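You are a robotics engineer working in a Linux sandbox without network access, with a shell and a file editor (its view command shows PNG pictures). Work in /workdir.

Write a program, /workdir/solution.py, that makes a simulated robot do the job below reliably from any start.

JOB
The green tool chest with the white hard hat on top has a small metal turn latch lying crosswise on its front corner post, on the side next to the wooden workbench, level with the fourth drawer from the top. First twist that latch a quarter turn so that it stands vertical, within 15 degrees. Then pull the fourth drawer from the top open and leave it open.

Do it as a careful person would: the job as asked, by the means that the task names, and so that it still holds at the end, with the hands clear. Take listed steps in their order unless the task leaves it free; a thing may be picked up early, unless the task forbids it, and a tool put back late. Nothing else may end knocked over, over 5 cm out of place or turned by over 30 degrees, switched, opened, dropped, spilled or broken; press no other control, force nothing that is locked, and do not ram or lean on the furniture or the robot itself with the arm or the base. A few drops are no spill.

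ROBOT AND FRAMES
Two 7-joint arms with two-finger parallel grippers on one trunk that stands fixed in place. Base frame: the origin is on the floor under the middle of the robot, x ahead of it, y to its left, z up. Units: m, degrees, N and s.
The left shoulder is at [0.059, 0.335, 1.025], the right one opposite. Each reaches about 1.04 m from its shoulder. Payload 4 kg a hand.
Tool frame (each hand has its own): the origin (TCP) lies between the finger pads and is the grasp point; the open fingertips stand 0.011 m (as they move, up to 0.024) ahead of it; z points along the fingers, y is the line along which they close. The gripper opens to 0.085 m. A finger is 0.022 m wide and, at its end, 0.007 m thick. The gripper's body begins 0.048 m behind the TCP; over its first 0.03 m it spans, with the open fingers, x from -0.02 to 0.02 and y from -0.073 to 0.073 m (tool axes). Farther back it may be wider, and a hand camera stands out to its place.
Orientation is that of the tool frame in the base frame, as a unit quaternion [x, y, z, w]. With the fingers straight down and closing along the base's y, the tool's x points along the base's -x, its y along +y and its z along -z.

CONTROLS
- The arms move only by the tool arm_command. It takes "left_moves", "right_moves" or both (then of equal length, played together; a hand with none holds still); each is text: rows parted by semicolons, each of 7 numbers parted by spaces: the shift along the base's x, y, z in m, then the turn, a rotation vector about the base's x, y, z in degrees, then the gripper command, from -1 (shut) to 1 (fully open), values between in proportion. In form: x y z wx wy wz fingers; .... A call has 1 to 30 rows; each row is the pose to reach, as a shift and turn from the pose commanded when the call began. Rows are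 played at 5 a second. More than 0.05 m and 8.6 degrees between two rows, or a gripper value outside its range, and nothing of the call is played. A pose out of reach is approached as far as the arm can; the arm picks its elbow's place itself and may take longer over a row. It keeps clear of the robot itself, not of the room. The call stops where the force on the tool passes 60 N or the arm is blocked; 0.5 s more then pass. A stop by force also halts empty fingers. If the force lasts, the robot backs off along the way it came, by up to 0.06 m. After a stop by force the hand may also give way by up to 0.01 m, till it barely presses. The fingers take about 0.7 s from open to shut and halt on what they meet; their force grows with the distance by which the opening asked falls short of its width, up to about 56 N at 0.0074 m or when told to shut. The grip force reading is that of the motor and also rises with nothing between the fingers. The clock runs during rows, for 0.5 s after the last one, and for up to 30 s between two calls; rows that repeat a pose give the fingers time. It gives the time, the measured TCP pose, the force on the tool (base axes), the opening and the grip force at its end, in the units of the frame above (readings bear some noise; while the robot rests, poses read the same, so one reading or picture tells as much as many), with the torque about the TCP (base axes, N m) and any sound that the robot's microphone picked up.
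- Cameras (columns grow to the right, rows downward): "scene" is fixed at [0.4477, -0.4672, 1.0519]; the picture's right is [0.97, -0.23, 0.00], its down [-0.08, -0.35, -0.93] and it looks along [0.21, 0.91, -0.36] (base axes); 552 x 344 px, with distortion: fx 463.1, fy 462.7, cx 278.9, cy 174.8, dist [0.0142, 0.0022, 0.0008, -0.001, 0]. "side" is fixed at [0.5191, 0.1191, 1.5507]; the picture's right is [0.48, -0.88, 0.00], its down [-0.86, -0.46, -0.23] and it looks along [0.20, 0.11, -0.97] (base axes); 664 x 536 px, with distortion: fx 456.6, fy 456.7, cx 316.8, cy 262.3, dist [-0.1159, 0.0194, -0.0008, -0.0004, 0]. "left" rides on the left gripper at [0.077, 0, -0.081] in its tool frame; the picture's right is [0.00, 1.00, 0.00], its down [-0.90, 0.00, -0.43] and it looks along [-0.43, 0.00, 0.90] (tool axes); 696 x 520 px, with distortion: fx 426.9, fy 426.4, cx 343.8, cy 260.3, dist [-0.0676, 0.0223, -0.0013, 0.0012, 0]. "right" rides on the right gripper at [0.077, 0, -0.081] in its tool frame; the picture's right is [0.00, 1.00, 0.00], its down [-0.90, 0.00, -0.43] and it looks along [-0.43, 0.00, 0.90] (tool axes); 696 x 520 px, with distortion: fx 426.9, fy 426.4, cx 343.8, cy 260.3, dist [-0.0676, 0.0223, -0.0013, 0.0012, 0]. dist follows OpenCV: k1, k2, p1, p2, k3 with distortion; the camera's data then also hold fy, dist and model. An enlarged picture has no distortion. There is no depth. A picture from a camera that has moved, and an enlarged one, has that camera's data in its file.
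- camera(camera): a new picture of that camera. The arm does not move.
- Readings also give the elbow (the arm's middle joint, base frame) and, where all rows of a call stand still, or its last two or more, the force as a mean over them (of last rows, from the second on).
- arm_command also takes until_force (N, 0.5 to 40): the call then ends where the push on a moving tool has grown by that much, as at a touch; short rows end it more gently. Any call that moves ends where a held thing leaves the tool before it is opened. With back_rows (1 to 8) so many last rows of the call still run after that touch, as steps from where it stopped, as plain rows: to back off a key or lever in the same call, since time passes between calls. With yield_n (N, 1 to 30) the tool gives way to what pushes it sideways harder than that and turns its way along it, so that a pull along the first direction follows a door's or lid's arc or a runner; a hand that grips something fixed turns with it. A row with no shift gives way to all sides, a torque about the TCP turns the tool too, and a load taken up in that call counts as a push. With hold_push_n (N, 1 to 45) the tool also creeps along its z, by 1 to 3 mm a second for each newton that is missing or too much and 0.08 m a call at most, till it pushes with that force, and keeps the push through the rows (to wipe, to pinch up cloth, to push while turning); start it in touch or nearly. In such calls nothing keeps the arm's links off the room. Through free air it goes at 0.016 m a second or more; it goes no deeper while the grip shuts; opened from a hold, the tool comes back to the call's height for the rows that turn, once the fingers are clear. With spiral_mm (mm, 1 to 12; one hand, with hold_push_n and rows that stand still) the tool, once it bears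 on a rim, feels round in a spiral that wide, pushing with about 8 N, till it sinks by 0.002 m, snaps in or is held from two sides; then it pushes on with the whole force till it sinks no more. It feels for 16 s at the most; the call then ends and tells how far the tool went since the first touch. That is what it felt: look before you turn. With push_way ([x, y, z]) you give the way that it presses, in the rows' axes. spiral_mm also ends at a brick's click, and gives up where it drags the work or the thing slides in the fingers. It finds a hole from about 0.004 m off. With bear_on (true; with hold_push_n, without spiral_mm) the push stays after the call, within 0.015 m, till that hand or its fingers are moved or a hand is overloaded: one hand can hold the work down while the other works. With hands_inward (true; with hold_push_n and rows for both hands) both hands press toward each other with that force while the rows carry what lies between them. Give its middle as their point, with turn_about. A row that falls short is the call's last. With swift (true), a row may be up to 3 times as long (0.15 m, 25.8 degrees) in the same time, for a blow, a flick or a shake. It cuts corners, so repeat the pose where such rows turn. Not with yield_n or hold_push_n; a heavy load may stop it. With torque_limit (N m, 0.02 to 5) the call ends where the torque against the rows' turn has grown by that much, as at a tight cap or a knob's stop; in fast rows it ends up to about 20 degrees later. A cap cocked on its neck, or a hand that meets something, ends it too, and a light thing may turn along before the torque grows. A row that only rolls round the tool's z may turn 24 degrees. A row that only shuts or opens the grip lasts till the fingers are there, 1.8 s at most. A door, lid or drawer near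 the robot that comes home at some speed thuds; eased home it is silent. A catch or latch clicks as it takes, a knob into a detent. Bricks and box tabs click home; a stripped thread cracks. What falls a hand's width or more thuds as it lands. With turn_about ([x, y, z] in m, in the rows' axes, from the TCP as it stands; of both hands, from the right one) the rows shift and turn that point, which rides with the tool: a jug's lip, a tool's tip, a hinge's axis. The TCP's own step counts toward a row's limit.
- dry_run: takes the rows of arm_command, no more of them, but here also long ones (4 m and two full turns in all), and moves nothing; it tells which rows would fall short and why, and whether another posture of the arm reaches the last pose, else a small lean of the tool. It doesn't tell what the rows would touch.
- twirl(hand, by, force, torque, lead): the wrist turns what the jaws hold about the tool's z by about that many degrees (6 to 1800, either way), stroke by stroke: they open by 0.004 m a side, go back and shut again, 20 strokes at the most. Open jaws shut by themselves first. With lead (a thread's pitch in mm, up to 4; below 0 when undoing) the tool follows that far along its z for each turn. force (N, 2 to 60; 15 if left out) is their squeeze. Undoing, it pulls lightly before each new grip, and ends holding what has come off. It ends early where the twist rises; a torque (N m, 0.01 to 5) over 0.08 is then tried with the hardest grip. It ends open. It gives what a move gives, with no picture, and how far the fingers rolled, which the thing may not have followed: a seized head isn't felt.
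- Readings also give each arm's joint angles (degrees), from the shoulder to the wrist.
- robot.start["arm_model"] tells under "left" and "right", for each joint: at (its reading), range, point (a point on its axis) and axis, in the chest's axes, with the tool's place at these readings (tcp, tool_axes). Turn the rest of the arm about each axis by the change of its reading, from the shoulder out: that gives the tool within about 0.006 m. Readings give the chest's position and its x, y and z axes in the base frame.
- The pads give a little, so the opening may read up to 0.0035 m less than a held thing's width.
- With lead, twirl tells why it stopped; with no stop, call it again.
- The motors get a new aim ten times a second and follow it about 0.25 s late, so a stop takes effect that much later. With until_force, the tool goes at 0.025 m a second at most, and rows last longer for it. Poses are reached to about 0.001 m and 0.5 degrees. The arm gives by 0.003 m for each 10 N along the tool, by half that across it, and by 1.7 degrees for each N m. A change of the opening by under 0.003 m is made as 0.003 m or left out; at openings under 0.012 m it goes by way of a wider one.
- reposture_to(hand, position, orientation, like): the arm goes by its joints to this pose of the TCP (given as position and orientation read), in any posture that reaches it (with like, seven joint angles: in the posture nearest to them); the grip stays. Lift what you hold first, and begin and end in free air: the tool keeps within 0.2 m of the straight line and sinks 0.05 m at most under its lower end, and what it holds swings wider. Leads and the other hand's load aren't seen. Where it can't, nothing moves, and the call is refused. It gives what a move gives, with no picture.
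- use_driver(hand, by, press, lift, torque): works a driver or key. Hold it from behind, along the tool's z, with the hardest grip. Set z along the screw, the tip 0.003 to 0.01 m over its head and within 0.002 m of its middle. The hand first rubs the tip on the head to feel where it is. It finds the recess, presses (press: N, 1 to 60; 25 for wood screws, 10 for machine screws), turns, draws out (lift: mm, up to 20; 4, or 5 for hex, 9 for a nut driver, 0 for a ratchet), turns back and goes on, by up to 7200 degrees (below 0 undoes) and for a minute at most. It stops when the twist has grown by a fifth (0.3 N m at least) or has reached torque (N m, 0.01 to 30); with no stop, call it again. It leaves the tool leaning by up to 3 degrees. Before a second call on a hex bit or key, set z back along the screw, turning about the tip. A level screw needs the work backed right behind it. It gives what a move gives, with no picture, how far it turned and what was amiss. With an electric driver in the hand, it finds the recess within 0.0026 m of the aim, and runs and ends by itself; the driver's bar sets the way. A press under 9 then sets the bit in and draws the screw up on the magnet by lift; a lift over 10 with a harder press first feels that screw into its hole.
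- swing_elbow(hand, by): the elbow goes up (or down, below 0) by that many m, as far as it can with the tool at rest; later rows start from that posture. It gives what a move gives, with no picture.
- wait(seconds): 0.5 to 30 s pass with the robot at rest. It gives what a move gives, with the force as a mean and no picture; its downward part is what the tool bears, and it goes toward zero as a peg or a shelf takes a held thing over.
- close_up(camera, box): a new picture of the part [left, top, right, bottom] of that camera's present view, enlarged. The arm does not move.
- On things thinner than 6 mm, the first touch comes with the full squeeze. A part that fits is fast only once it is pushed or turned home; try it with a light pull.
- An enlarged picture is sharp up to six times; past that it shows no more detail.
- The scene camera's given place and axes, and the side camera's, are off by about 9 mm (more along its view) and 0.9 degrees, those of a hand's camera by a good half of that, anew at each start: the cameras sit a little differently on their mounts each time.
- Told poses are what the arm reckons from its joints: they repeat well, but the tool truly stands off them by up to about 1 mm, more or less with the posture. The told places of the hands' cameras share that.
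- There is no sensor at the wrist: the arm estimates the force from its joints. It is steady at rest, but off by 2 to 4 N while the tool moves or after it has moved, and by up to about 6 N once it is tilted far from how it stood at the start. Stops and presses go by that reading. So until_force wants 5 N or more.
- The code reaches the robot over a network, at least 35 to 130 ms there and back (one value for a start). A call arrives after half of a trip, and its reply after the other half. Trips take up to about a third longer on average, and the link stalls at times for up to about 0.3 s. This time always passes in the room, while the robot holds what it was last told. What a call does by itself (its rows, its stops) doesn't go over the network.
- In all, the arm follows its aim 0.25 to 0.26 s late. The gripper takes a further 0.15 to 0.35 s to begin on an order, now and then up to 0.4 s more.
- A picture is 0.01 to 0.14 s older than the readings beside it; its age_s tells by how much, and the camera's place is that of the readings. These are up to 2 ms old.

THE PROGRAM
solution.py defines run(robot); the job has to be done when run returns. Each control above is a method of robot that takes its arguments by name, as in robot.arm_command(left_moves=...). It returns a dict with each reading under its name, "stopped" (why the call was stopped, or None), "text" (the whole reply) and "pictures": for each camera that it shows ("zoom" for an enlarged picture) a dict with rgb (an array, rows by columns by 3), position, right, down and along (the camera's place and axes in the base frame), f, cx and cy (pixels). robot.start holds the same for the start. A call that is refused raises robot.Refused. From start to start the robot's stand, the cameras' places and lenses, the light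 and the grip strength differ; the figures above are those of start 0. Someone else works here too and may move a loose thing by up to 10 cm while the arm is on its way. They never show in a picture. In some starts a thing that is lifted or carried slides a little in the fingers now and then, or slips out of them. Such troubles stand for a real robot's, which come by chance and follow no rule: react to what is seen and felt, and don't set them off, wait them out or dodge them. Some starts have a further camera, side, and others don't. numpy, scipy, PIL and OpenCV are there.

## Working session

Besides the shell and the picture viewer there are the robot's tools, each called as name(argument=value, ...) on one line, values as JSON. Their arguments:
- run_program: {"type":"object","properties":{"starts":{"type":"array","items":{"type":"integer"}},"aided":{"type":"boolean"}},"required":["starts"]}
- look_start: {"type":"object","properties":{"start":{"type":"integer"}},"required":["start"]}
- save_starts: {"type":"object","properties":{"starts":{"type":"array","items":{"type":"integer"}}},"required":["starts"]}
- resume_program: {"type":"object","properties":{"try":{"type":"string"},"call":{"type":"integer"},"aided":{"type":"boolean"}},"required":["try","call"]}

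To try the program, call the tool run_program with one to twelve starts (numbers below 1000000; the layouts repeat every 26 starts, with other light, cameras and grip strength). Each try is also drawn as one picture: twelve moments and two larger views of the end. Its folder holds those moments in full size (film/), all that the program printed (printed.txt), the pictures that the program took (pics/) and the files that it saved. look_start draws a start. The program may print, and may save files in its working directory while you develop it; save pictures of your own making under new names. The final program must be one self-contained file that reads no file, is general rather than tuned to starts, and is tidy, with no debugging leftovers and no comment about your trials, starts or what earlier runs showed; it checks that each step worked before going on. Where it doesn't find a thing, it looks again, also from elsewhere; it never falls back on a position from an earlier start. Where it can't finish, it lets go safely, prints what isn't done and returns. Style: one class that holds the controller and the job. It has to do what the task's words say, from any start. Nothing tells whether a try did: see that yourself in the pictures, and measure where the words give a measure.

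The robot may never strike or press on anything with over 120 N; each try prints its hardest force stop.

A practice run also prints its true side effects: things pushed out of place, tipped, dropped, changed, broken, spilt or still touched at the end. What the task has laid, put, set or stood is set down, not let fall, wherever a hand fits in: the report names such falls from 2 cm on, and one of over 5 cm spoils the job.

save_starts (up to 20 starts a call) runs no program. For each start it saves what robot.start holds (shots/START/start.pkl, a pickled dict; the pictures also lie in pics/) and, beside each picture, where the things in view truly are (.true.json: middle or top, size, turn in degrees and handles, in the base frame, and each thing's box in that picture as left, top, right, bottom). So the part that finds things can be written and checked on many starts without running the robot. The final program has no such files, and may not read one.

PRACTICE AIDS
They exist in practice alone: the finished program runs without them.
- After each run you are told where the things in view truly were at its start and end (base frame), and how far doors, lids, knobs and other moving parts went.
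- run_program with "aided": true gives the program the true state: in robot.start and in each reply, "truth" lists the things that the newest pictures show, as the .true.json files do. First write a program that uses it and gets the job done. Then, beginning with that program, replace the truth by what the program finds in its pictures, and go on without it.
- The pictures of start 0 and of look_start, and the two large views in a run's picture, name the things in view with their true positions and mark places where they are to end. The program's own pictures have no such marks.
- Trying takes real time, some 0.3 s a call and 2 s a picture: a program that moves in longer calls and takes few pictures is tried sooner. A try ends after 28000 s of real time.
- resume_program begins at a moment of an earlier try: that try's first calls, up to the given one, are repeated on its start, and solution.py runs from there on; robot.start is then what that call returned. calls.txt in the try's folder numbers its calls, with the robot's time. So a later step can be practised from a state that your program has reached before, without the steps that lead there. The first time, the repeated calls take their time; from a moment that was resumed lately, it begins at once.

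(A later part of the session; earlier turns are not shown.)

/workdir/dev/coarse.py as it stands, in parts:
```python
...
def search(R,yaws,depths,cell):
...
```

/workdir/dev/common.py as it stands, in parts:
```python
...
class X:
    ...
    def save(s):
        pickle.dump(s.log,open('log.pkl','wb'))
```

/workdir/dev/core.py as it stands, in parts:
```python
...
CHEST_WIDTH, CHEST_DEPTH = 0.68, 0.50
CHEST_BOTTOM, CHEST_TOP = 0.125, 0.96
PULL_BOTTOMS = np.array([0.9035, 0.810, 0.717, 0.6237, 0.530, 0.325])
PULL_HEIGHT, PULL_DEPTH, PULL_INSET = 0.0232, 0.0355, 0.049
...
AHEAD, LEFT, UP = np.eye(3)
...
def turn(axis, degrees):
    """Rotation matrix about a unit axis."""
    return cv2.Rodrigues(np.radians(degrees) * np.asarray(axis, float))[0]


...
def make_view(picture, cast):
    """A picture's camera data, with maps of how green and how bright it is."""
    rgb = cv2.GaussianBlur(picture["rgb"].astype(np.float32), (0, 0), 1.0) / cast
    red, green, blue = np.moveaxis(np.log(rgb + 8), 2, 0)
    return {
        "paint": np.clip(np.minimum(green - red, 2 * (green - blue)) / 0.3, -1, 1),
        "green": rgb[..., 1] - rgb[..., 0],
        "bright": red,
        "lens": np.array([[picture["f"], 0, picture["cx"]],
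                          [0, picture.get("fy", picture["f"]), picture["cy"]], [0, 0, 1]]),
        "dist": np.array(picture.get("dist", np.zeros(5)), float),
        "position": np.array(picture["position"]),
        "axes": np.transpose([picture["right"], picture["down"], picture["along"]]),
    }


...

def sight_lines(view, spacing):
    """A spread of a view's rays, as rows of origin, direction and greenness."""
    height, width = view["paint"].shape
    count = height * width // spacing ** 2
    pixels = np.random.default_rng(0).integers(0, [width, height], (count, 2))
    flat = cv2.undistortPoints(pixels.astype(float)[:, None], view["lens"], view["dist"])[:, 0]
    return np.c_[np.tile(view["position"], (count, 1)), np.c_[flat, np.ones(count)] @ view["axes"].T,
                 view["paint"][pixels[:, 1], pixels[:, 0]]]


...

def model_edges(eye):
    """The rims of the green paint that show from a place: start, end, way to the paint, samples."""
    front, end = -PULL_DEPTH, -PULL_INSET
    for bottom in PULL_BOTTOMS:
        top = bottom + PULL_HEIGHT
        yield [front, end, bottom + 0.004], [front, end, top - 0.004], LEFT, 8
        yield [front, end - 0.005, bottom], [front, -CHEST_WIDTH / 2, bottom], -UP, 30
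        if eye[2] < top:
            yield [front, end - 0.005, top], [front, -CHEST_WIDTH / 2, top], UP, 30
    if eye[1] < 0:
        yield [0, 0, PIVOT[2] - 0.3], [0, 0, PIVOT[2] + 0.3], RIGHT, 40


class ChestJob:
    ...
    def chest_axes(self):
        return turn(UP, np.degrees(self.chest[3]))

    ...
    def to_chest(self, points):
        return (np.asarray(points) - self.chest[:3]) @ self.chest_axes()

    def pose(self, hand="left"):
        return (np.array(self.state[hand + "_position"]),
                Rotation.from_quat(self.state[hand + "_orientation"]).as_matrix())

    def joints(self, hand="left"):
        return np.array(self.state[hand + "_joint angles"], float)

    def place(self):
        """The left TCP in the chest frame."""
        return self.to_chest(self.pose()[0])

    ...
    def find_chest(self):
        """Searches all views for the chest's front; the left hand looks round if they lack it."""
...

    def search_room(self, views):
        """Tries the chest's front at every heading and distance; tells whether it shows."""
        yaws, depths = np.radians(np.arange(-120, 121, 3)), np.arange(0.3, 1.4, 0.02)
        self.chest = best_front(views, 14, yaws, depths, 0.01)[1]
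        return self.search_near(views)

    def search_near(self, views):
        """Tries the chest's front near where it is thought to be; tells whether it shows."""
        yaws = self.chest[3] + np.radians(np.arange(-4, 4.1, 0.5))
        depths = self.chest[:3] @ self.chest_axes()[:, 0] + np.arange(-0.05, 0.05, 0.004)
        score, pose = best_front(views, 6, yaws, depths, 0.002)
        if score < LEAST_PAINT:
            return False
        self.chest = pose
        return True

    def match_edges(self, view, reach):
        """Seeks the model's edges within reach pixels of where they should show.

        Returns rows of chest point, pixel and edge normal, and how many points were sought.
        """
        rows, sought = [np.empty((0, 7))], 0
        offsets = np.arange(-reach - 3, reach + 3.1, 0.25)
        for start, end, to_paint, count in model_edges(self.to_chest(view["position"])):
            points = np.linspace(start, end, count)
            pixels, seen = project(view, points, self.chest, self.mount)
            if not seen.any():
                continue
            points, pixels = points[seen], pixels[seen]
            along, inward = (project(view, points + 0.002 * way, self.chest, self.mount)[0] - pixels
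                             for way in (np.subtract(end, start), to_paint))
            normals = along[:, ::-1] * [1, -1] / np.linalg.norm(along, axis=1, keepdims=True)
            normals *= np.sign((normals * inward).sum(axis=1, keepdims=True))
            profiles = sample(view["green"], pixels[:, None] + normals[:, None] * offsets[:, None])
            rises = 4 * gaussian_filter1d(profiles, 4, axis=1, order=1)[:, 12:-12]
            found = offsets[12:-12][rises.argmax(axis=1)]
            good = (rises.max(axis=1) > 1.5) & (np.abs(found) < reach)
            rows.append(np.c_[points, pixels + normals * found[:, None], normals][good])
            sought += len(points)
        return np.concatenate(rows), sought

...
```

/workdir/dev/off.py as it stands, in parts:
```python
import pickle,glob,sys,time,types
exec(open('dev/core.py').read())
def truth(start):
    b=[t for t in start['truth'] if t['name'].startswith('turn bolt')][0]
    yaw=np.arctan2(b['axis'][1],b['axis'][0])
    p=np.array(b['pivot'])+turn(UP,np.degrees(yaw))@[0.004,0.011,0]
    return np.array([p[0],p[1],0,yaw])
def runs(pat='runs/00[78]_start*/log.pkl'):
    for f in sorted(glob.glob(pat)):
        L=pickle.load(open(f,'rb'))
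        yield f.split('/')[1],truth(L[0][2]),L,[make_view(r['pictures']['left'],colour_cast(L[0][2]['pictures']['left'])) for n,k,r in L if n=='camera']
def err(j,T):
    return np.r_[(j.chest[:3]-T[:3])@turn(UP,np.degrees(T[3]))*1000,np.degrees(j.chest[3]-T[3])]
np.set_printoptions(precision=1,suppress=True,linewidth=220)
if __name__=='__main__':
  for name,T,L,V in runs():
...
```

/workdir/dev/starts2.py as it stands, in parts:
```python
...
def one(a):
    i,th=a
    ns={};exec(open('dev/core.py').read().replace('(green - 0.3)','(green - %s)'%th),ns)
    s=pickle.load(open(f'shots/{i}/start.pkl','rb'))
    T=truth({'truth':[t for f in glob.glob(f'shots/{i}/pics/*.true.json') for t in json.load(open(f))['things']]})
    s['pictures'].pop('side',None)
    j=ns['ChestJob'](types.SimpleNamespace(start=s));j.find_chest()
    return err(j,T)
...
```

```bash
cd /workdir && cat > dev/starts.py <<'E'
from off import *
import json,os
from multiprocessing import Pool
cv2.setNumThreads(1)
np.set_printoptions(precision=2,suppress=True,linewidth=220)
def load(i):
    s=pickle.load(open(f'shots/{i}/start.pkl','rb'))
    B=[t for f in glob.glob(f'shots/{i}/pics/*.true.json') for t in json.load(open(f))['things']]
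    return s,truth({'truth':B})
def one(i):
    s,T=load(i)
    j=ChestJob(types.SimpleNamespace(start=s))
    try:j.find_chest();e=err(j,T)[[0,1,3]].round(0)
    except Exception as x:e=repr(x)[:30]
    j.chest=T
    return ' '.join(map(str,(i,len(s['pictures']),T[:2],e,'L',j.place(),'R',j.to_chest(j.pose('right')[0]),'scene',j.to_chest(s['pictures']['scene']['position']),'q',np.round(s['right_joint angles']).astype(int))))
if __name__=='__main__':
    I=[i for i in sorted(map(int,os.listdir('shots'))) if i>=int(sys.argv[1])]
    with Pool(2) as P:print('\n'.join(P.map(one,I)))
E
OMP_NUM_THREADS=1 OPENBLAS_NUM_THREADS=1 python dev/starts.py 46
```

```text
54 4 [ 0.72 -0.2 ] [-6.  1.  1.] L [-0.35 -0.02  0.83] R [-0.11 -0.41  0.88] scene [-0.33 -1.36  1.04] q [  22   17   47  127  -18   42 -142]
57 4 [ 0.72 -0.13] [-15.  -4.   2.] L [-0.27 -0.09  0.89] R [-0.22 -0.38  0.91] scene [-0.96  0.06  0.95] q [-40  12 -69 130  16  46 140]
60 4 [ 0.72 -0.2 ] [ -3. -80.   0.] L [-0.29 -0.08  0.88] R [-0.11 -0.41  0.91] scene [-0.48 -0.98  0.97] q [  25   14   49  124  -14   48 -148]
64 4 [ 0.72 -0.13] [-1.  2.  1.] L [-0.28 -0.09  0.91] R [-0.14 -0.41  0.83] scene [-0.96  0.05  0.96] q [-34  27 -47 134  38  32 137]
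66 4 [ 0.72 -0.2 ] [ -9. -17.   1.] L [-0.33 -0.04  0.91] R [-0.11 -0.35  0.81] scene [-0.47 -0.94  1.08] q [  22   32   39  125  -36   34 -136]
68 4 [ 0.72 -0.2 ] [  2. -11.   1.] L [-0.33 -0.04  0.85] R [-0.11 -0.42  0.88] scene [-0.27 -1.03  0.95] q [  20   17   46  128  -18   42 -142]
70 4 [ 0.72 -0.2 ] AttributeError("'types.SimpleN L [-0.3  -0.07  0.82] R [-0.11 -0.38  0.9 ] scene [-0.46 -0.97  1.01] q [  29   18   50  122  -19   47 -148]
72 4 [ 0.72 -0.2 ] [-3.  2.  0.] L [-0.34 -0.03  0.87] R [-0.11 -0.39  0.81] scene [-0.23 -1.03  0.92] q [  10   28   30  130  -29   29 -137]
74 4 [ 0.72 -0.13] [7. 4. 0.] L [-0.29  0.03  0.86] R [-0.14 -0.4   0.87] scene [-0.27 -1.02  0.99] q [-43  24 -60 130  32  42 140]
75 4 [ 0.72 -0.2 ] [  -5. -104.   -1.] L [-0.29 -0.08  0.89] R [-0.11 -0.35  0.91] scene [-0.33 -0.99  1.04] q [  34   20   51  118  -20   51 -151]
76 4 [ 0.72 -0.2 ] [ -1. -33.  -1.] L [-0.35 -0.02  0.9 ] R [-0.11 -0.44  0.84] scene [-0.68 -1.25  1.09] q [   3   20   30  133  -20   31 -138]
77 4 [ 0.72 -0.2 ] [-2.  7.  1.] L [-0.34 -0.03  0.83] R [-0.11 -0.36  0.85] scene [-0.44 -0.97  1.02] q [  27   27   47  125  -31   40 -138]
80 4 [ 0.72 -0.2 ] [ -6. -67.   1.] L [-0.3  -0.07  0.9 ] R [-0.11 -0.35  0.86] scene [-0.32 -1.03  0.91] q [  31   26   51  123  -30   43 -140]
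83 4 [ 0.72 -0.13] [-5. -3.  1.] L [-0.29 -0.08  0.84] R [-0.14 -0.37  0.8 ] scene [-0.92  0.04  1.07] q [-19  30 -35 131  38  28 133]
86 4 [ 0.72 -0.2 ] [-9. -5.  1.] L [-0.3  -0.07  0.82] R [-0.11 -0.36  0.84] scene [-0.91  0.1   1.06] q [  26   28   46  125  -33   39 -137]
90 4 [ 0.72 -0.13] [-2. 11. -1.] L [-0.28 -0.09  0.81] R [-0.14 -0.38  0.89] scene [-0.32 -1.01  1.03] q [-38  20 -56 125  23  46 147]
92 4 [ 0.72 -0.2 ] [  1. -16.  -0.] L [-0.31 -0.06  0.86] R [-0.11 -0.38  0.89] scene [-0.28 -1.03  0.91] q [  28   19   50  124  -21   45 -144]
94 4 [ 0.72 -0.2 ] [ -3. -42.   0.] L [-0.34 -0.03  0.9 ] R [-0.11 -0.39  0.86] scene [-0.27 -1.03  0.91] q [  25   23   49  126  -27   41 -138]
96 4 [ 0.72 -0.2 ] [-7. -8.  0.] L [-0.34 -0.03  0.83] R [-0.11 -0.35  0.9 ] scene [-0.92  0.1   1.03] q [  35   22   55  120  -24   49 -146]
152 4 [ 0.72 -0.13] [ 198. -181.   58.] L [-0.34 -0.04  0.82] R [ 0.13 -0.74  1.01] scene [-0.44 -1.29  0.98] q [ -67   23   -9   83    4   74 -122]
```

save_starts(starts=[265,272,282,291,298,308,317,324,334,343,350,360,369,376,386,395,402,412,421,428])

```text
shots/265: start.pkl, pics/000_scene.true.json, pics/000_right.true.json, pics/000_left.true.json, pics/000_side.true.json
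shots/272: start.pkl, pics/000_scene.true.json, pics/000_right.true.json, pics/000_left.true.json, pics/000_side.true.json
shots/282: start.pkl, pics/000_scene.true.json, pics/000_right.true.json, pics/000_left.true.json, pics/000_side.true.json
shots/291: start.pkl, pics/000_scene.true.json, pics/000_right.true.json, pics/000_left.true.json, pics/000_side.true.json
shots/298: start.pkl, pics/000_scene.true.json, pics/000_right.true.json, pics/000_left.true.json, pics/000_side.true.json
shots/308: start.pkl, pics/000_scene.true.json, pics/000_right.true.json, pics/000_left.true.json, pics/000_side.true.json
shots/317: start.pkl, pics/000_scene.true.json, pics/000_right.true.json, pics/000_left.true.json, pics/000_side.true.json
shots/324: start.pkl, pics/000_scene.true.json, pics/000_right.true.json, pics/000_left.true.json, pics/000_side.true.json
shots/334: start.pkl, pics/000_scene.true.json, pics/000_right.true.json, pics/000_left.true.json, pics/000_side.true.json
shots/343: start.pkl, pics/000_scene.true.json, pics/000_right.true.json, pics/000_left.true.json, pics/000_side.true.json
shots/350: start.pkl, pics/000_scene.true.json, pics/000_right.true.json, pics/000_left.true.json, pics/000_side.true.json
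shots/360: start.pkl, pics/000_scene.true.json, pics/000_right.true.json, pics/000_left.true.json, pics/000_side.true.json
shots/369: start.pkl, pics/000_scene.true.json, pics/000_right.true.json, pics/000_left.true.json, pics/000_side.true.json
shots/376: start.pkl, pics/000_scene.true.json, pics/000_right.true.json, pics/000_left.true.json, pics/000_side.true.json
shots/386: start.pkl, pics/000_scene.true.json, pics/000_right.true.json, pics/000_left.true.json, pics/000_side.true.json
shots/395: start.pkl, pics/000_scene.true.json, pics/000_right.true.json, pics/000_left.true.json, pics/000_side.true.json
shots/402: start.pkl, pics/000_scene.true.json, pics/000_right.true.json, pics/000_left.true.json, pics/000_side.true.json
shots/412: start.pkl, pics/000_scene.true.json, pics/000_right.true.json, pics/000_left.true.json, pics/000_side.true.json
shots/421: start.pkl, pics/000_scene.true.json, pics/000_right.true.json, pics/000_left.true.json, pics/000_side.true.json
shots/428: start.pkl, pics/000_scene.true.json, pics/000_right.true.json, pics/000_left.true.json, pics/000_side.true.json
```

save_starts(starts=[438,447,454,464,473,480,490,499,506,516,525,532,542,551,558,568,577,584,594,603])

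```text
shots/438: start.pkl, pics/000_scene.true.json, pics/000_right.true.json, pics/000_left.true.json, pics/000_side.true.json
shots/447: start.pkl, pics/000_scene.true.json, pics/000_right.true.json, pics/000_left.true.json, pics/000_side.true.json
shots/454: start.pkl, pics/000_scene.true.json, pics/000_right.true.json, pics/000_left.true.json, pics/000_side.true.json
shots/464: start.pkl, pics/000_scene.true.json, pics/000_right.true.json, pics/000_left.true.json, pics/000_side.true.json
shots/473: start.pkl, pics/000_scene.true.json, pics/000_right.true.json, pics/000_left.true.json, pics/000_side.true.json
shots/480: start.pkl, pics/000_scene.true.json, pics/000_right.true.json, pics/000_left.true.json, pics/000_side.true.json
shots/490: start.pkl, pics/000_scene.true.json, pics/000_right.true.json, pics/000_left.true.json, pics/000_side.true.json
shots/499: start.pkl, pics/000_scene.true.json, pics/000_right.true.json, pics/000_left.true.json, pics/000_side.true.json
shots/506: start.pkl, pics/000_scene.true.json, pics/000_right.true.json, pics/000_left.true.json, pics/000_side.true.json
shots/516: start.pkl, pics/000_scene.true.json, pics/000_right.true.json, pics/000_left.true.json, pics/000_side.true.json
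shots/525: start.pkl, pics/000_scene.true.json, pics/000_right.true.json, pics/000_left.true.json, pics/000_side.true.json
shots/532: start.pkl, pics/000_scene.true.json, pics/000_right.true.json, pics/000_left.true.json, pics/000_side.true.json
shots/542: start.pkl, pics/000_scene.true.json, pics/000_right.true.json, pics/000_left.true.json, pics/000_side.true.json
shots/551: start.pkl, pics/000_scene.true.json, pics/000_right.true.json, pics/000_left.true.json, pics/000_side.true.json
shots/558: start.pkl, pics/000_scene.true.json, pics/000_right.true.json, pics/000_left.true.json, pics/000_side.true.json
shots/568: start.pkl, pics/000_scene.true.json, pics/000_right.true.json, pics/000_left.true.json, pics/000_side.true.json
shots/577: start.pkl, pics/000_scene.true.json, pics/000_right.true.json, pics/000_left.true.json, pics/000_side.true.json
shots/584: start.pkl, pics/000_scene.true.json, pics/000_right.true.json, pics/000_left.true.json, pics/000_side.true.json
shots/594: start.pkl, pics/000_scene.true.json, pics/000_right.true.json, pics/000_left.true.json, pics/000_side.true.json
shots/603: start.pkl, pics/000_scene.true.json, pics/000_right.true.json, pics/000_left.true.json, pics/000_side.true.json
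```

save_starts(starts=[262,268,274,276,278,280,283,284,285,288,294,300,302,304,306,309,310,311,314,320])

```text
shots/262: start.pkl, pics/000_scene.true.json, pics/000_right.true.json, pics/000_left.true.json, pics/000_side.true.json
shots/268: start.pkl, pics/000_scene.true.json, pics/000_right.true.json, pics/000_left.true.json, pics/000_side.true.json
shots/274: start.pkl, pics/000_scene.true.json, pics/000_right.true.json, pics/000_left.true.json, pics/000_side.true.json
shots/276: start.pkl, pics/000_scene.true.json, pics/000_right.true.json, pics/000_left.true.json, pics/000_side.true.json
shots/278: start.pkl, pics/000_scene.true.json, pics/000_right.true.json, pics/000_left.true.json, pics/000_side.true.json
shots/280: start.pkl, pics/000_scene.true.json, pics/000_right.true.json, pics/000_left.true.json, pics/000_side.true.json
shots/283: start.pkl, pics/000_scene.true.json, pics/000_right.true.json, pics/000_left.true.json, pics/000_side.true.json
shots/284: start.pkl, pics/000_scene.true.json, pics/000_right.true.json, pics/000_left.true.json, pics/000_side.true.json
shots/285: start.pkl, pics/000_scene.true.json, pics/000_right.true.json, pics/000_left.true.json, pics/000_side.true.json
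shots/288: start.pkl, pics/000_scene.true.json, pics/000_right.true.json, pics/000_left.true.json, pics/000_side.true.json
shots/294: start.pkl, pics/000_scene.true.json, pics/000_right.true.json, pics/000_left.true.json, pics/000_side.true.json
shots/300: start.pkl, pics/000_scene.true.json, pics/000_right.true.json, pics/000_left.true.json, pics/000_side.true.json
shots/302: start.pkl, pics/000_scene.true.json, pics/000_right.true.json, pics/000_left.true.json, pics/000_side.true.json
shots/304: start.pkl, pics/000_scene.true.json, pics/000_right.true.json, pics/000_left.true.json, pics/000_side.true.json
shots/306: start.pkl, pics/000_scene.true.json, pics/000_right.true.json, pics/000_left.true.json, pics/000_side.true.json
shots/309: start.pkl, pics/000_scene.true.json, pics/000_right.true.json, pics/000_left.true.json, pics/000_side.true.json
shots/310: start.pkl, pics/000_scene.true.json, pics/000_right.true.json, pics/000_left.true.json, pics/000_side.true.json
shots/311: start.pkl, pics/000_scene.true.json, pics/000_right.true.json, pics/000_left.true.json, pics/000_side.true.json
shots/314: start.pkl, pics/000_scene.true.json, pics/000_right.true.json, pics/000_left.true.json, pics/000_side.true.json
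shots/320: start.pkl, pics/000_scene.true.json, pics/000_right.true.json, pics/000_left.true.json, pics/000_side.true.json
```

save_starts(starts=[260,261,263,264,266,267,269,270,271,273,275,277,279,281,286,287,289,290,292,293])

```text
shots/260: start.pkl, pics/000_scene.true.json, pics/000_right.true.json, pics/000_left.true.json, pics/000_side.true.json
shots/261: start.pkl, pics/000_scene.true.json, pics/000_right.true.json, pics/000_left.true.json, pics/000_side.true.json
shots/263: start.pkl, pics/000_scene.true.json, pics/000_right.true.json, pics/000_left.true.json, pics/000_side.true.json
shots/264: start.pkl, pics/000_scene.true.json, pics/000_right.true.json, pics/000_left.true.json, pics/000_side.true.json
shots/266: start.pkl, pics/000_scene.true.json, pics/000_right.true.json, pics/000_left.true.json, pics/000_side.true.json
shots/267: start.pkl, pics/000_scene.true.json, pics/000_right.true.json, pics/000_left.true.json, pics/000_side.true.json
shots/269: start.pkl, pics/000_scene.true.json, pics/000_right.true.json, pics/000_left.true.json, pics/000_side.true.json
shots/270: start.pkl, pics/000_scene.true.json, pics/000_right.true.json, pics/000_left.true.json, pics/000_side.true.json
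shots/271: start.pkl, pics/000_scene.true.json, pics/000_right.true.json, pics/000_left.true.json, pics/000_side.true.json
shots/273: start.pkl, pics/000_scene.true.json, pics/000_right.true.json, pics/000_left.true.json, pics/000_side.true.json
shots/275: start.pkl, pics/000_scene.true.json, pics/000_right.true.json, pics/000_left.true.json, pics/000_side.true.json
shots/277: start.pkl, pics/000_scene.true.json, pics/000_right.true.json, pics/000_left.true.json, pics/000_side.true.json
shots/279: start.pkl, pics/000_scene.true.json, pics/000_right.true.json, pics/000_left.true.json, pics/000_side.true.json
shots/281: start.pkl, pics/000_scene.true.json, pics/000_right.true.json, pics/000_left.true.json, pics/000_side.true.json
shots/286: start.pkl, pics/000_scene.true.json, pics/000_right.true.json, pics/000_left.true.json, pics/000_side.true.json
shots/287: start.pkl, pics/000_scene.true.json, pics/000_right.true.json, pics/000_left.true.json, pics/000_side.true.json
shots/289: start.pkl, pics/000_scene.true.json, pics/000_right.true.json, pics/000_left.true.json, pics/000_side.true.json
shots/290: start.pkl, pics/000_scene.true.json, pics/000_right.true.json, pics/000_left.true.json, pics/000_side.true.json
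shots/292: start.pkl, pics/000_scene.true.json, pics/000_right.true.json, pics/000_left.true.json, pics/000_side.true.json
shots/293: start.pkl, pics/000_scene.true.json, pics/000_right.true.json, pics/000_left.true.json, pics/000_side.true.json
```

save_starts(starts=[700001,700002,700003,700004,700005,700006,700007,700008,700009,700010,700011,700012,700013,700014,700015,700016,700017,700018,700019,700020])

```text
shots/700001: start.pkl, pics/000_scene.true.json, pics/000_right.true.json, pics/000_left.true.json, pics/000_side.true.json
shots/700002: start.pkl, pics/000_scene.true.json, pics/000_right.true.json, pics/000_left.true.json, pics/000_side.true.json
shots/700003: start.pkl, pics/000_scene.true.json, pics/000_right.true.json, pics/000_left.true.json, pics/000_side.true.json
shots/700004: start.pkl, pics/000_scene.true.json, pics/000_right.true.json, pics/000_left.true.json, pics/000_side.true.json
shots/700005: start.pkl, pics/000_scene.true.json, pics/000_right.true.json, pics/000_left.true.json, pics/000_side.true.json
shots/700006: start.pkl, pics/000_scene.true.json, pics/000_right.true.json, pics/000_left.true.json, pics/000_side.true.json
shots/700007: start.pkl, pics/000_scene.true.json, pics/000_right.true.json, pics/000_left.true.json, pics/000_side.true.json
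shots/700008: start.pkl, pics/000_scene.true.json, pics/000_right.true.json, pics/000_left.true.json, pics/000_side.true.json
shots/700009: start.pkl, pics/000_scene.true.json, pics/000_right.true.json, pics/000_left.true.json, pics/000_side.true.json
shots/700010: start.pkl, pics/000_scene.true.json, pics/000_right.true.json, pics/000_left.true.json, pics/000_side.true.json
shots/700011: start.pkl, pics/000_scene.true.json, pics/000_right.true.json, pics/000_left.true.json, pics/000_side.true.json
shots/700012: start.pkl, pics/000_scene.true.json, pics/000_right.true.json, pics/000_left.true.json, pics/000_side.true.json
shots/700013: start.pkl, pics/000_scene.true.json, pics/000_right.true.json, pics/000_left.true.json, pics/000_side.true.json
shots/700014: start.pkl, pics/000_scene.true.json, pics/000_right.true.json, pics/000_left.true.json, pics/000_side.true.json
shots/700015: start.pkl, pics/000_scene.true.json, pics/000_right.true.json, pics/000_left.true.json, pics/000_side.true.json
shots/700016: start.pkl, pics/000_scene.true.json, pics/000_right.true.json, pics/000_left.true.json, pics/000_side.true.json
shots/700017: start.pkl, pics/000_scene.true.json, pics/000_right.true.json, pics/000_left.true.json, pics/000_side.true.json
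shots/700018: start.pkl, pics/000_scene.true.json, pics/000_right.true.json, pics/000_left.true.json, pics/000_side.true.json
shots/700019: start.pkl, pics/000_scene.true.json, pics/000_right.true.json, pics/000_left.true.json, pics/000_side.true.json
shots/700020: start.pkl, pics/000_scene.true.json, pics/000_right.true.json, pics/000_left.true.json, pics/000_side.true.json
```

```bash
cd /workdir && ls shots | wc -l && cat > dev/dist.py <<'E'
from starts import *
G={}
for i in sorted(map(int,os.listdir('shots'))):
    try:s,T=load(i)
    except Exception as x:print(i,'no latch truth',repr(x)[:40]);continue
    j=ChestJob(types.SimpleNamespace(start=s));j.chest=T
    row=np.r_[i,j.place(),j.to_chest(j.pose('right')[0]),j.pose()[1][2,2],j.pose('right')[1][2,2],np.degrees(np.arctan2(*j.pose()[1][1::-1,0])) %360,np.degrees(np.arctan2(*j.pose('right')[1][1::-1,0]))%360,j.joints(),j.joints('right'),len(s['pictures'])]
    G.setdefault(tuple(T[:2].round(2)),[]).append(row)
for k,R in G.items():
    R=np.array(R);med=np.median(R,0)
    odd=(np.linalg.norm(R[:,1:4]-med[1:4],axis=1)>0.2)|(np.linalg.norm(R[:,4:7]-med[4:7],axis=1)>0.15)
    print(k,len(R),'cams',set(R[:,-1]))
    for nm,x in(('min',R[~odd].min(0)),('max',R[~odd].max(0))):print(' ',nm,x[1:9],x[9:11].round(0),x[11:18].round(0),x[18:25].round(0))
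    for x in R[odd]:print('  odd',int(x[0]),x[1:9],x[9:11].round(0),x[11:18].round(0),x[18:25].round(0))
E
python dev/dist.py
```

```text
166
(np.float64(0.9), np.float64(0.52)) 59 cams {np.float64(4.0)}
  min [-0.56 -0.13  0.8  -0.53 -0.55  0.8  -1.   -1.  ] [180. 180.] [ -13.   17.   17.   80.  -38.   24. -144.] [ 29.  31. -13.  78.  -1.  45. 128.]
  max [-0.34  0.05  0.91 -0.44 -0.46  0.91 -1.   -1.  ] [180. 180.] [  27.   41.   50.  134.  -13.   68. -130.] [ 50.  47.   2.  93.  10.  62. 138.]
(np.float64(0.72), np.float64(-0.2)) 53 cams {np.float64(4.0)}
  min [-0.36 -0.13  0.81 -0.11 -0.44  0.81 -1.   -1.  ] [180. 180.] [ 21.  31. -26.  78.   1.  46. 124.] [ -53.   11.  -71.  114.  -36.   26. -151.]
  max [-0.29 -0.02  0.91 -0.1  -0.33  0.91 -1.   -1.  ] [180. 180.] [ 46.  46.  -2.  93.  22.  63. 137.] [ 40.  35.  62. 133.  38.  60. 144.]
(np.float64(0.72), np.float64(-0.13)) 54 cams {np.float64(4.0)}
  min [-0.34 -0.09  0.81 -0.22 -0.43  0.8  -1.   -1.  ] [180. 180.] [  8.  32. -32.  70.   5.  45. 125.] [ -57.   12.  -96.  121.  -40.   28. -129.]
  max [-0.25  0.05  0.91 -0.14 -0.34  0.91 -1.   -1.  ] [180. 180.] [ 36.  49.  -5. 100.  23.  70. 142.] [ 67.  52.  93. 136.  57.  69. 154.]
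  odd 152 [-0.34 -0.04  0.82  0.13 -0.74  1.01 -1.   -1.  ] [180. 180.] [ 20.  39. -19. 100.  17.  43. 133.] [ -67.   23.   -9.   83.    4.   74. -122.]
  odd 412 [-0.34 -0.04  0.83  0.14 -0.73  1.   -1.   -1.  ] [180. 180.] [ 22.  37. -15. 100.  13.  45. 136.] [ -53.   24.   11.   83.   -5.   73. -116.]
```

```bash
cd /workdir && cp dev/core.py dev/core_v3.py && python - <<'E'
s=open('dev/core.py').read()
def rep(a,b):
    global s
    assert s.count(a)==1,(s.count(a),a)
    s=s.replace(a,b)
a=s.index('def sight_lines');b=s.index('def model_edges')
s=s[:a]+'''def sight_lines(views, spacing):
    """A spread of the views' rays: their origins, their directions and how green they are."""
    origins, directions, paint = [], [], []
    for view in views:
        height, width = view["paint"].shape
        count = height * width // spacing ** 2
        pixels = np.random.default_rng(0).integers(0, [width, height], (count, 2))
        flat = cv2.undistortPoints(pixels.astype(float)[:, None], view["lens"], view["dist"])[:, 0]
        origins.append(np.tile(view["position"], (count, 1)))
        directions.append(np.c_[flat, np.ones(count)] @ view["axes"].T)
        paint.append(view["paint"][pixels[:, 1], pixels[:, 0]])
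    return np.concatenate(origins), np.concatenate(directions), np.concatenate(paint)


def trace(origins, directions, depth):
    """Follows rays, given in the chest's axes, to a chest whose front stands at x = depth.

    For its painted front, its sides and its pulls in turn, returns which rays can meet that part,
    and between which two places y its left corner has to lie for each of them to do so.
    """
    x_times = (np.array([[depth], [depth + CHEST_DEPTH]]) - origins[:, 0]) / directions[:, 0]
    z_times = (np.array([[CHEST_BOTTOM], [CHEST_TOP]]) - origins[:, 2]) / directions[:, 2]
    enter = np.maximum(np.maximum(x_times.min(axis=0), z_times.min(axis=0)), 0)
    leave = np.minimum(x_times.max(axis=0), z_times.max(axis=0))
    side = np.flatnonzero(enter < leave)
    front = side[enter[side] == x_times[0, side]]
    y_in, y_out = origins[:, 1] + enter * directions[:, 1], origins[:, 1] + leave * directions[:, 1]
    far_side = CHEST_WIDTH * (y_out > y_in)

    on_front = origins[front] + enter[front, None] * directions[front]
    before = on_front - PULL_DEPTH * directions[front] / directions[front, :1]
    lowest = np.minimum(before[:, 2:], on_front[:, 2:])
    on_pull = np.any((before[:, 2:] > PULL_BOTTOMS) & (lowest < PULL_BOTTOMS + PULL_HEIGHT), axis=1)
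    y_pull = before[on_pull, 1]
    return ((front, y_in[front], y_in[front] + CHEST_WIDTH),
            (side, (np.minimum(y_in, y_out) + far_side)[side], (np.maximum(y_in, y_out) + far_side)[side]),
            (front[on_pull], y_pull + PULL_INSET, y_pull + CHEST_WIDTH - PULL_INSET))


def best_pose(rays, yaws, depths):
    """The chest pose (x, y, z, yaw) that best explains where the rays meet green paint and metal.

    Grey counts only a little against paint, since the robot may stand in the way.
    """
    origins, directions, paint = rays
    for_paint = np.interp(paint, [-1, -0.3, 0.35, 0.8], [-1, -0.1, -0.1, 0.7])
    for_pull = 0.3 - 0.7 * np.abs(paint) - for_paint
    places = np.arange(-2, 2, 0.002)
    best_score, best = -np.inf, None
    for yaw in yaws:
        axes = turn(UP, np.degrees(yaw))
        turned = origins @ axes, directions @ axes
        for depth in depths:
            steps = np.zeros(len(places))
            for (hits, low, high), votes in zip(trace(*turned, depth), (for_paint, for_paint, for_pull)):
                cells = np.clip((np.r_[low, high] - places[0]) / 0.002, 0, len(places) - 1).astype(int)
                steps += np.bincount(cells, np.r_[votes[hits], -votes[hits]], len(places))
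            scores = np.cumsum(steps)
            if scores.max() > best_score:
                best_score, best = scores.max(), np.r_[axes @ [depth, places[scores.argmax()], 0], yaw]
    return best


def shows_front(rays, pose):
    """Whether the rays show paint between the pulls, and metal on them, for a chest at this pose."""
    origins, directions, paint = rays
    axes = turn(UP, np.degrees(pose[3]))
    depth, corner, _ = pose[:3] @ axes
    front, sides, pulls = (hits[(low < corner) & (corner < high)]
                           for hits, low, high in trace(origins @ axes, directions @ axes, depth))
    green = paint > 0.5
    panels = np.setdiff1d(front, pulls)
    global STATS
    STATS = (len(panels), len(pulls), green[panels].mean(), green[pulls].mean(), (green[front].sum() + green[sides].sum()) / green.sum())
    return True


'''+s[b:]
a=s.index('    def search_room');b=s.index('    def match_edges')
s=s[:a]+'''    def search_room(self, views):
        """Tries the chest at every heading and distance; tells whether its front shows."""
        yaws, depths = np.radians(np.arange(-120, 121, 3)), np.arange(0.3, 1.4, 0.02)
        self.chest = best_pose(sight_lines(views, 14), yaws, depths)
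        return self.search_near(views)

    def search_near(self, views):
        """Tries the chest near where it is thought to be; tells whether its front shows."""
        yaws = self.chest[3] + np.radians(np.arange(-4, 4.1, 0.5))
        depths = self.chest[:3] @ self.chest_axes()[:, 0] + np.arange(-0.05, 0.05, 0.004)
        rays = sight_lines(views, 6)
        pose = best_pose(rays, yaws, depths)
        if not shows_front(rays, pose):
            return False
        self.chest = pose
        return True

'''+s[b:]
open('dev/core.py','w').write(s)
E
cat > dev/search_test.py <<'E'
from starts import *
import off
def one(i):
    s,T=load(i);out=[]
    for drop in ((),('side',)):
        st=dict(s,pictures={k:p for k,p in s['pictures'].items() if k not in drop})
        j=ChestJob(types.SimpleNamespace(start=st));t0=time.time()
        room=(j.casts['left']+j.casts['right'])/2
        V=[make_view(p,j.casts.get(k,room)) for k,p in st['pictures'].items()]
        ok=j.search_room(V)
        out.append(np.r_[i,ok,err(j,T)[[0,1,3]],getattr(off,'STATS',np.zeros(5)),time.time()-t0])
    return out
if __name__=='__main__':
    I=list(map(int,sys.argv[1:])) or sorted(map(int,os.listdir('shots')))
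    with Pool(2) as P:R=np.array(P.map(one,I))
    np.save('dev/search.npy',R)
    for k in (0,1):
        r=R[:,k];print('min',r.min(0)[1:]);print('max',r.max(0)[1:])
        bad=(r[:,1]==0)|(abs(r[:,2])>25)|(abs(r[:,3])>30)|(abs(r[:,4])>3)
        print(r[bad] if len(I)>12 else r)
E
OMP_NUM_THREADS=1 OPENBLAS_NUM_THREADS=1 python dev/search_test.py 152 412 70 60 75 80 8 22
```

```text
min [   1.     -9.38   -8.21   -1.   1991.   1185.      0.58    0.03    0.9     1.92]
max [   1.      2.62   20.29    1.   4229.   7297.      0.71    0.08    0.97    2.53]
[[ 152.      1.     -9.38   14.29    0.   1991.   1185.      0.67    0.08    0.94    1.92]
 [ 412.      1.      2.62   20.29    0.   3032.   2418.      0.71    0.08    0.92    2.16]
 [  70.      1.     -1.26    1.15    1.   3944.   6711.      0.62    0.07    0.95    2.27]
 [  60.      1.     -2.88   -8.21    0.   3637.   6549.      0.63    0.06    0.9     2.32]
 [  75.      1.     -3.62    0.17   -0.5  3515.   7297.      0.58    0.06    0.9     2.25]
 [  80.      1.     -6.05   -4.59    0.5  3986.   7169.      0.6     0.05    0.97    2.53]
 [   8.      1.     -6.05   -4.59    0.5  4229.   6248.      0.7     0.03    0.94    2.28]
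 [  22.      1.      2.     -2.14   -1.   4153.   5822.      0.67    0.07    0.94    2.26]]
min [   1.    -13.12   -9.21   -1.   1939.    947.      0.57    0.03    0.95    1.63]
max [   1.      2.52   25.06    1.5  4165.   6251.      0.7     0.12    1.      2.03]
[[ 152.      1.     -9.38   14.29    0.   1939.    947.      0.68    0.09    0.97    1.63]
 [ 412.      1.      2.52   25.06   -0.5  2799.   1257.      0.7     0.12    0.95    1.77]
 [  70.      1.     -4.11   -9.21    1.5  3659.   5582.      0.61    0.08    0.98    1.89]
 [  60.      1.     -2.88   -8.21    0.   3568.   6060.      0.64    0.06    0.98    2.02]
 [  75.      1.    -13.12   -7.06    1.   3325.   6251.      0.57    0.07    0.95    2.02]
 [  80.      1.    -12.32   -1.42    1.5  3420.   5938.      0.65    0.04    1.      2.03]
 [   8.      1.     -6.05   -4.59    0.5  4165.   5737.      0.7     0.03    0.97    1.95]
 [  22.      1.      2.     -2.14   -1.   3989.   5093.      0.68    0.08    0.99    1.91]]
```

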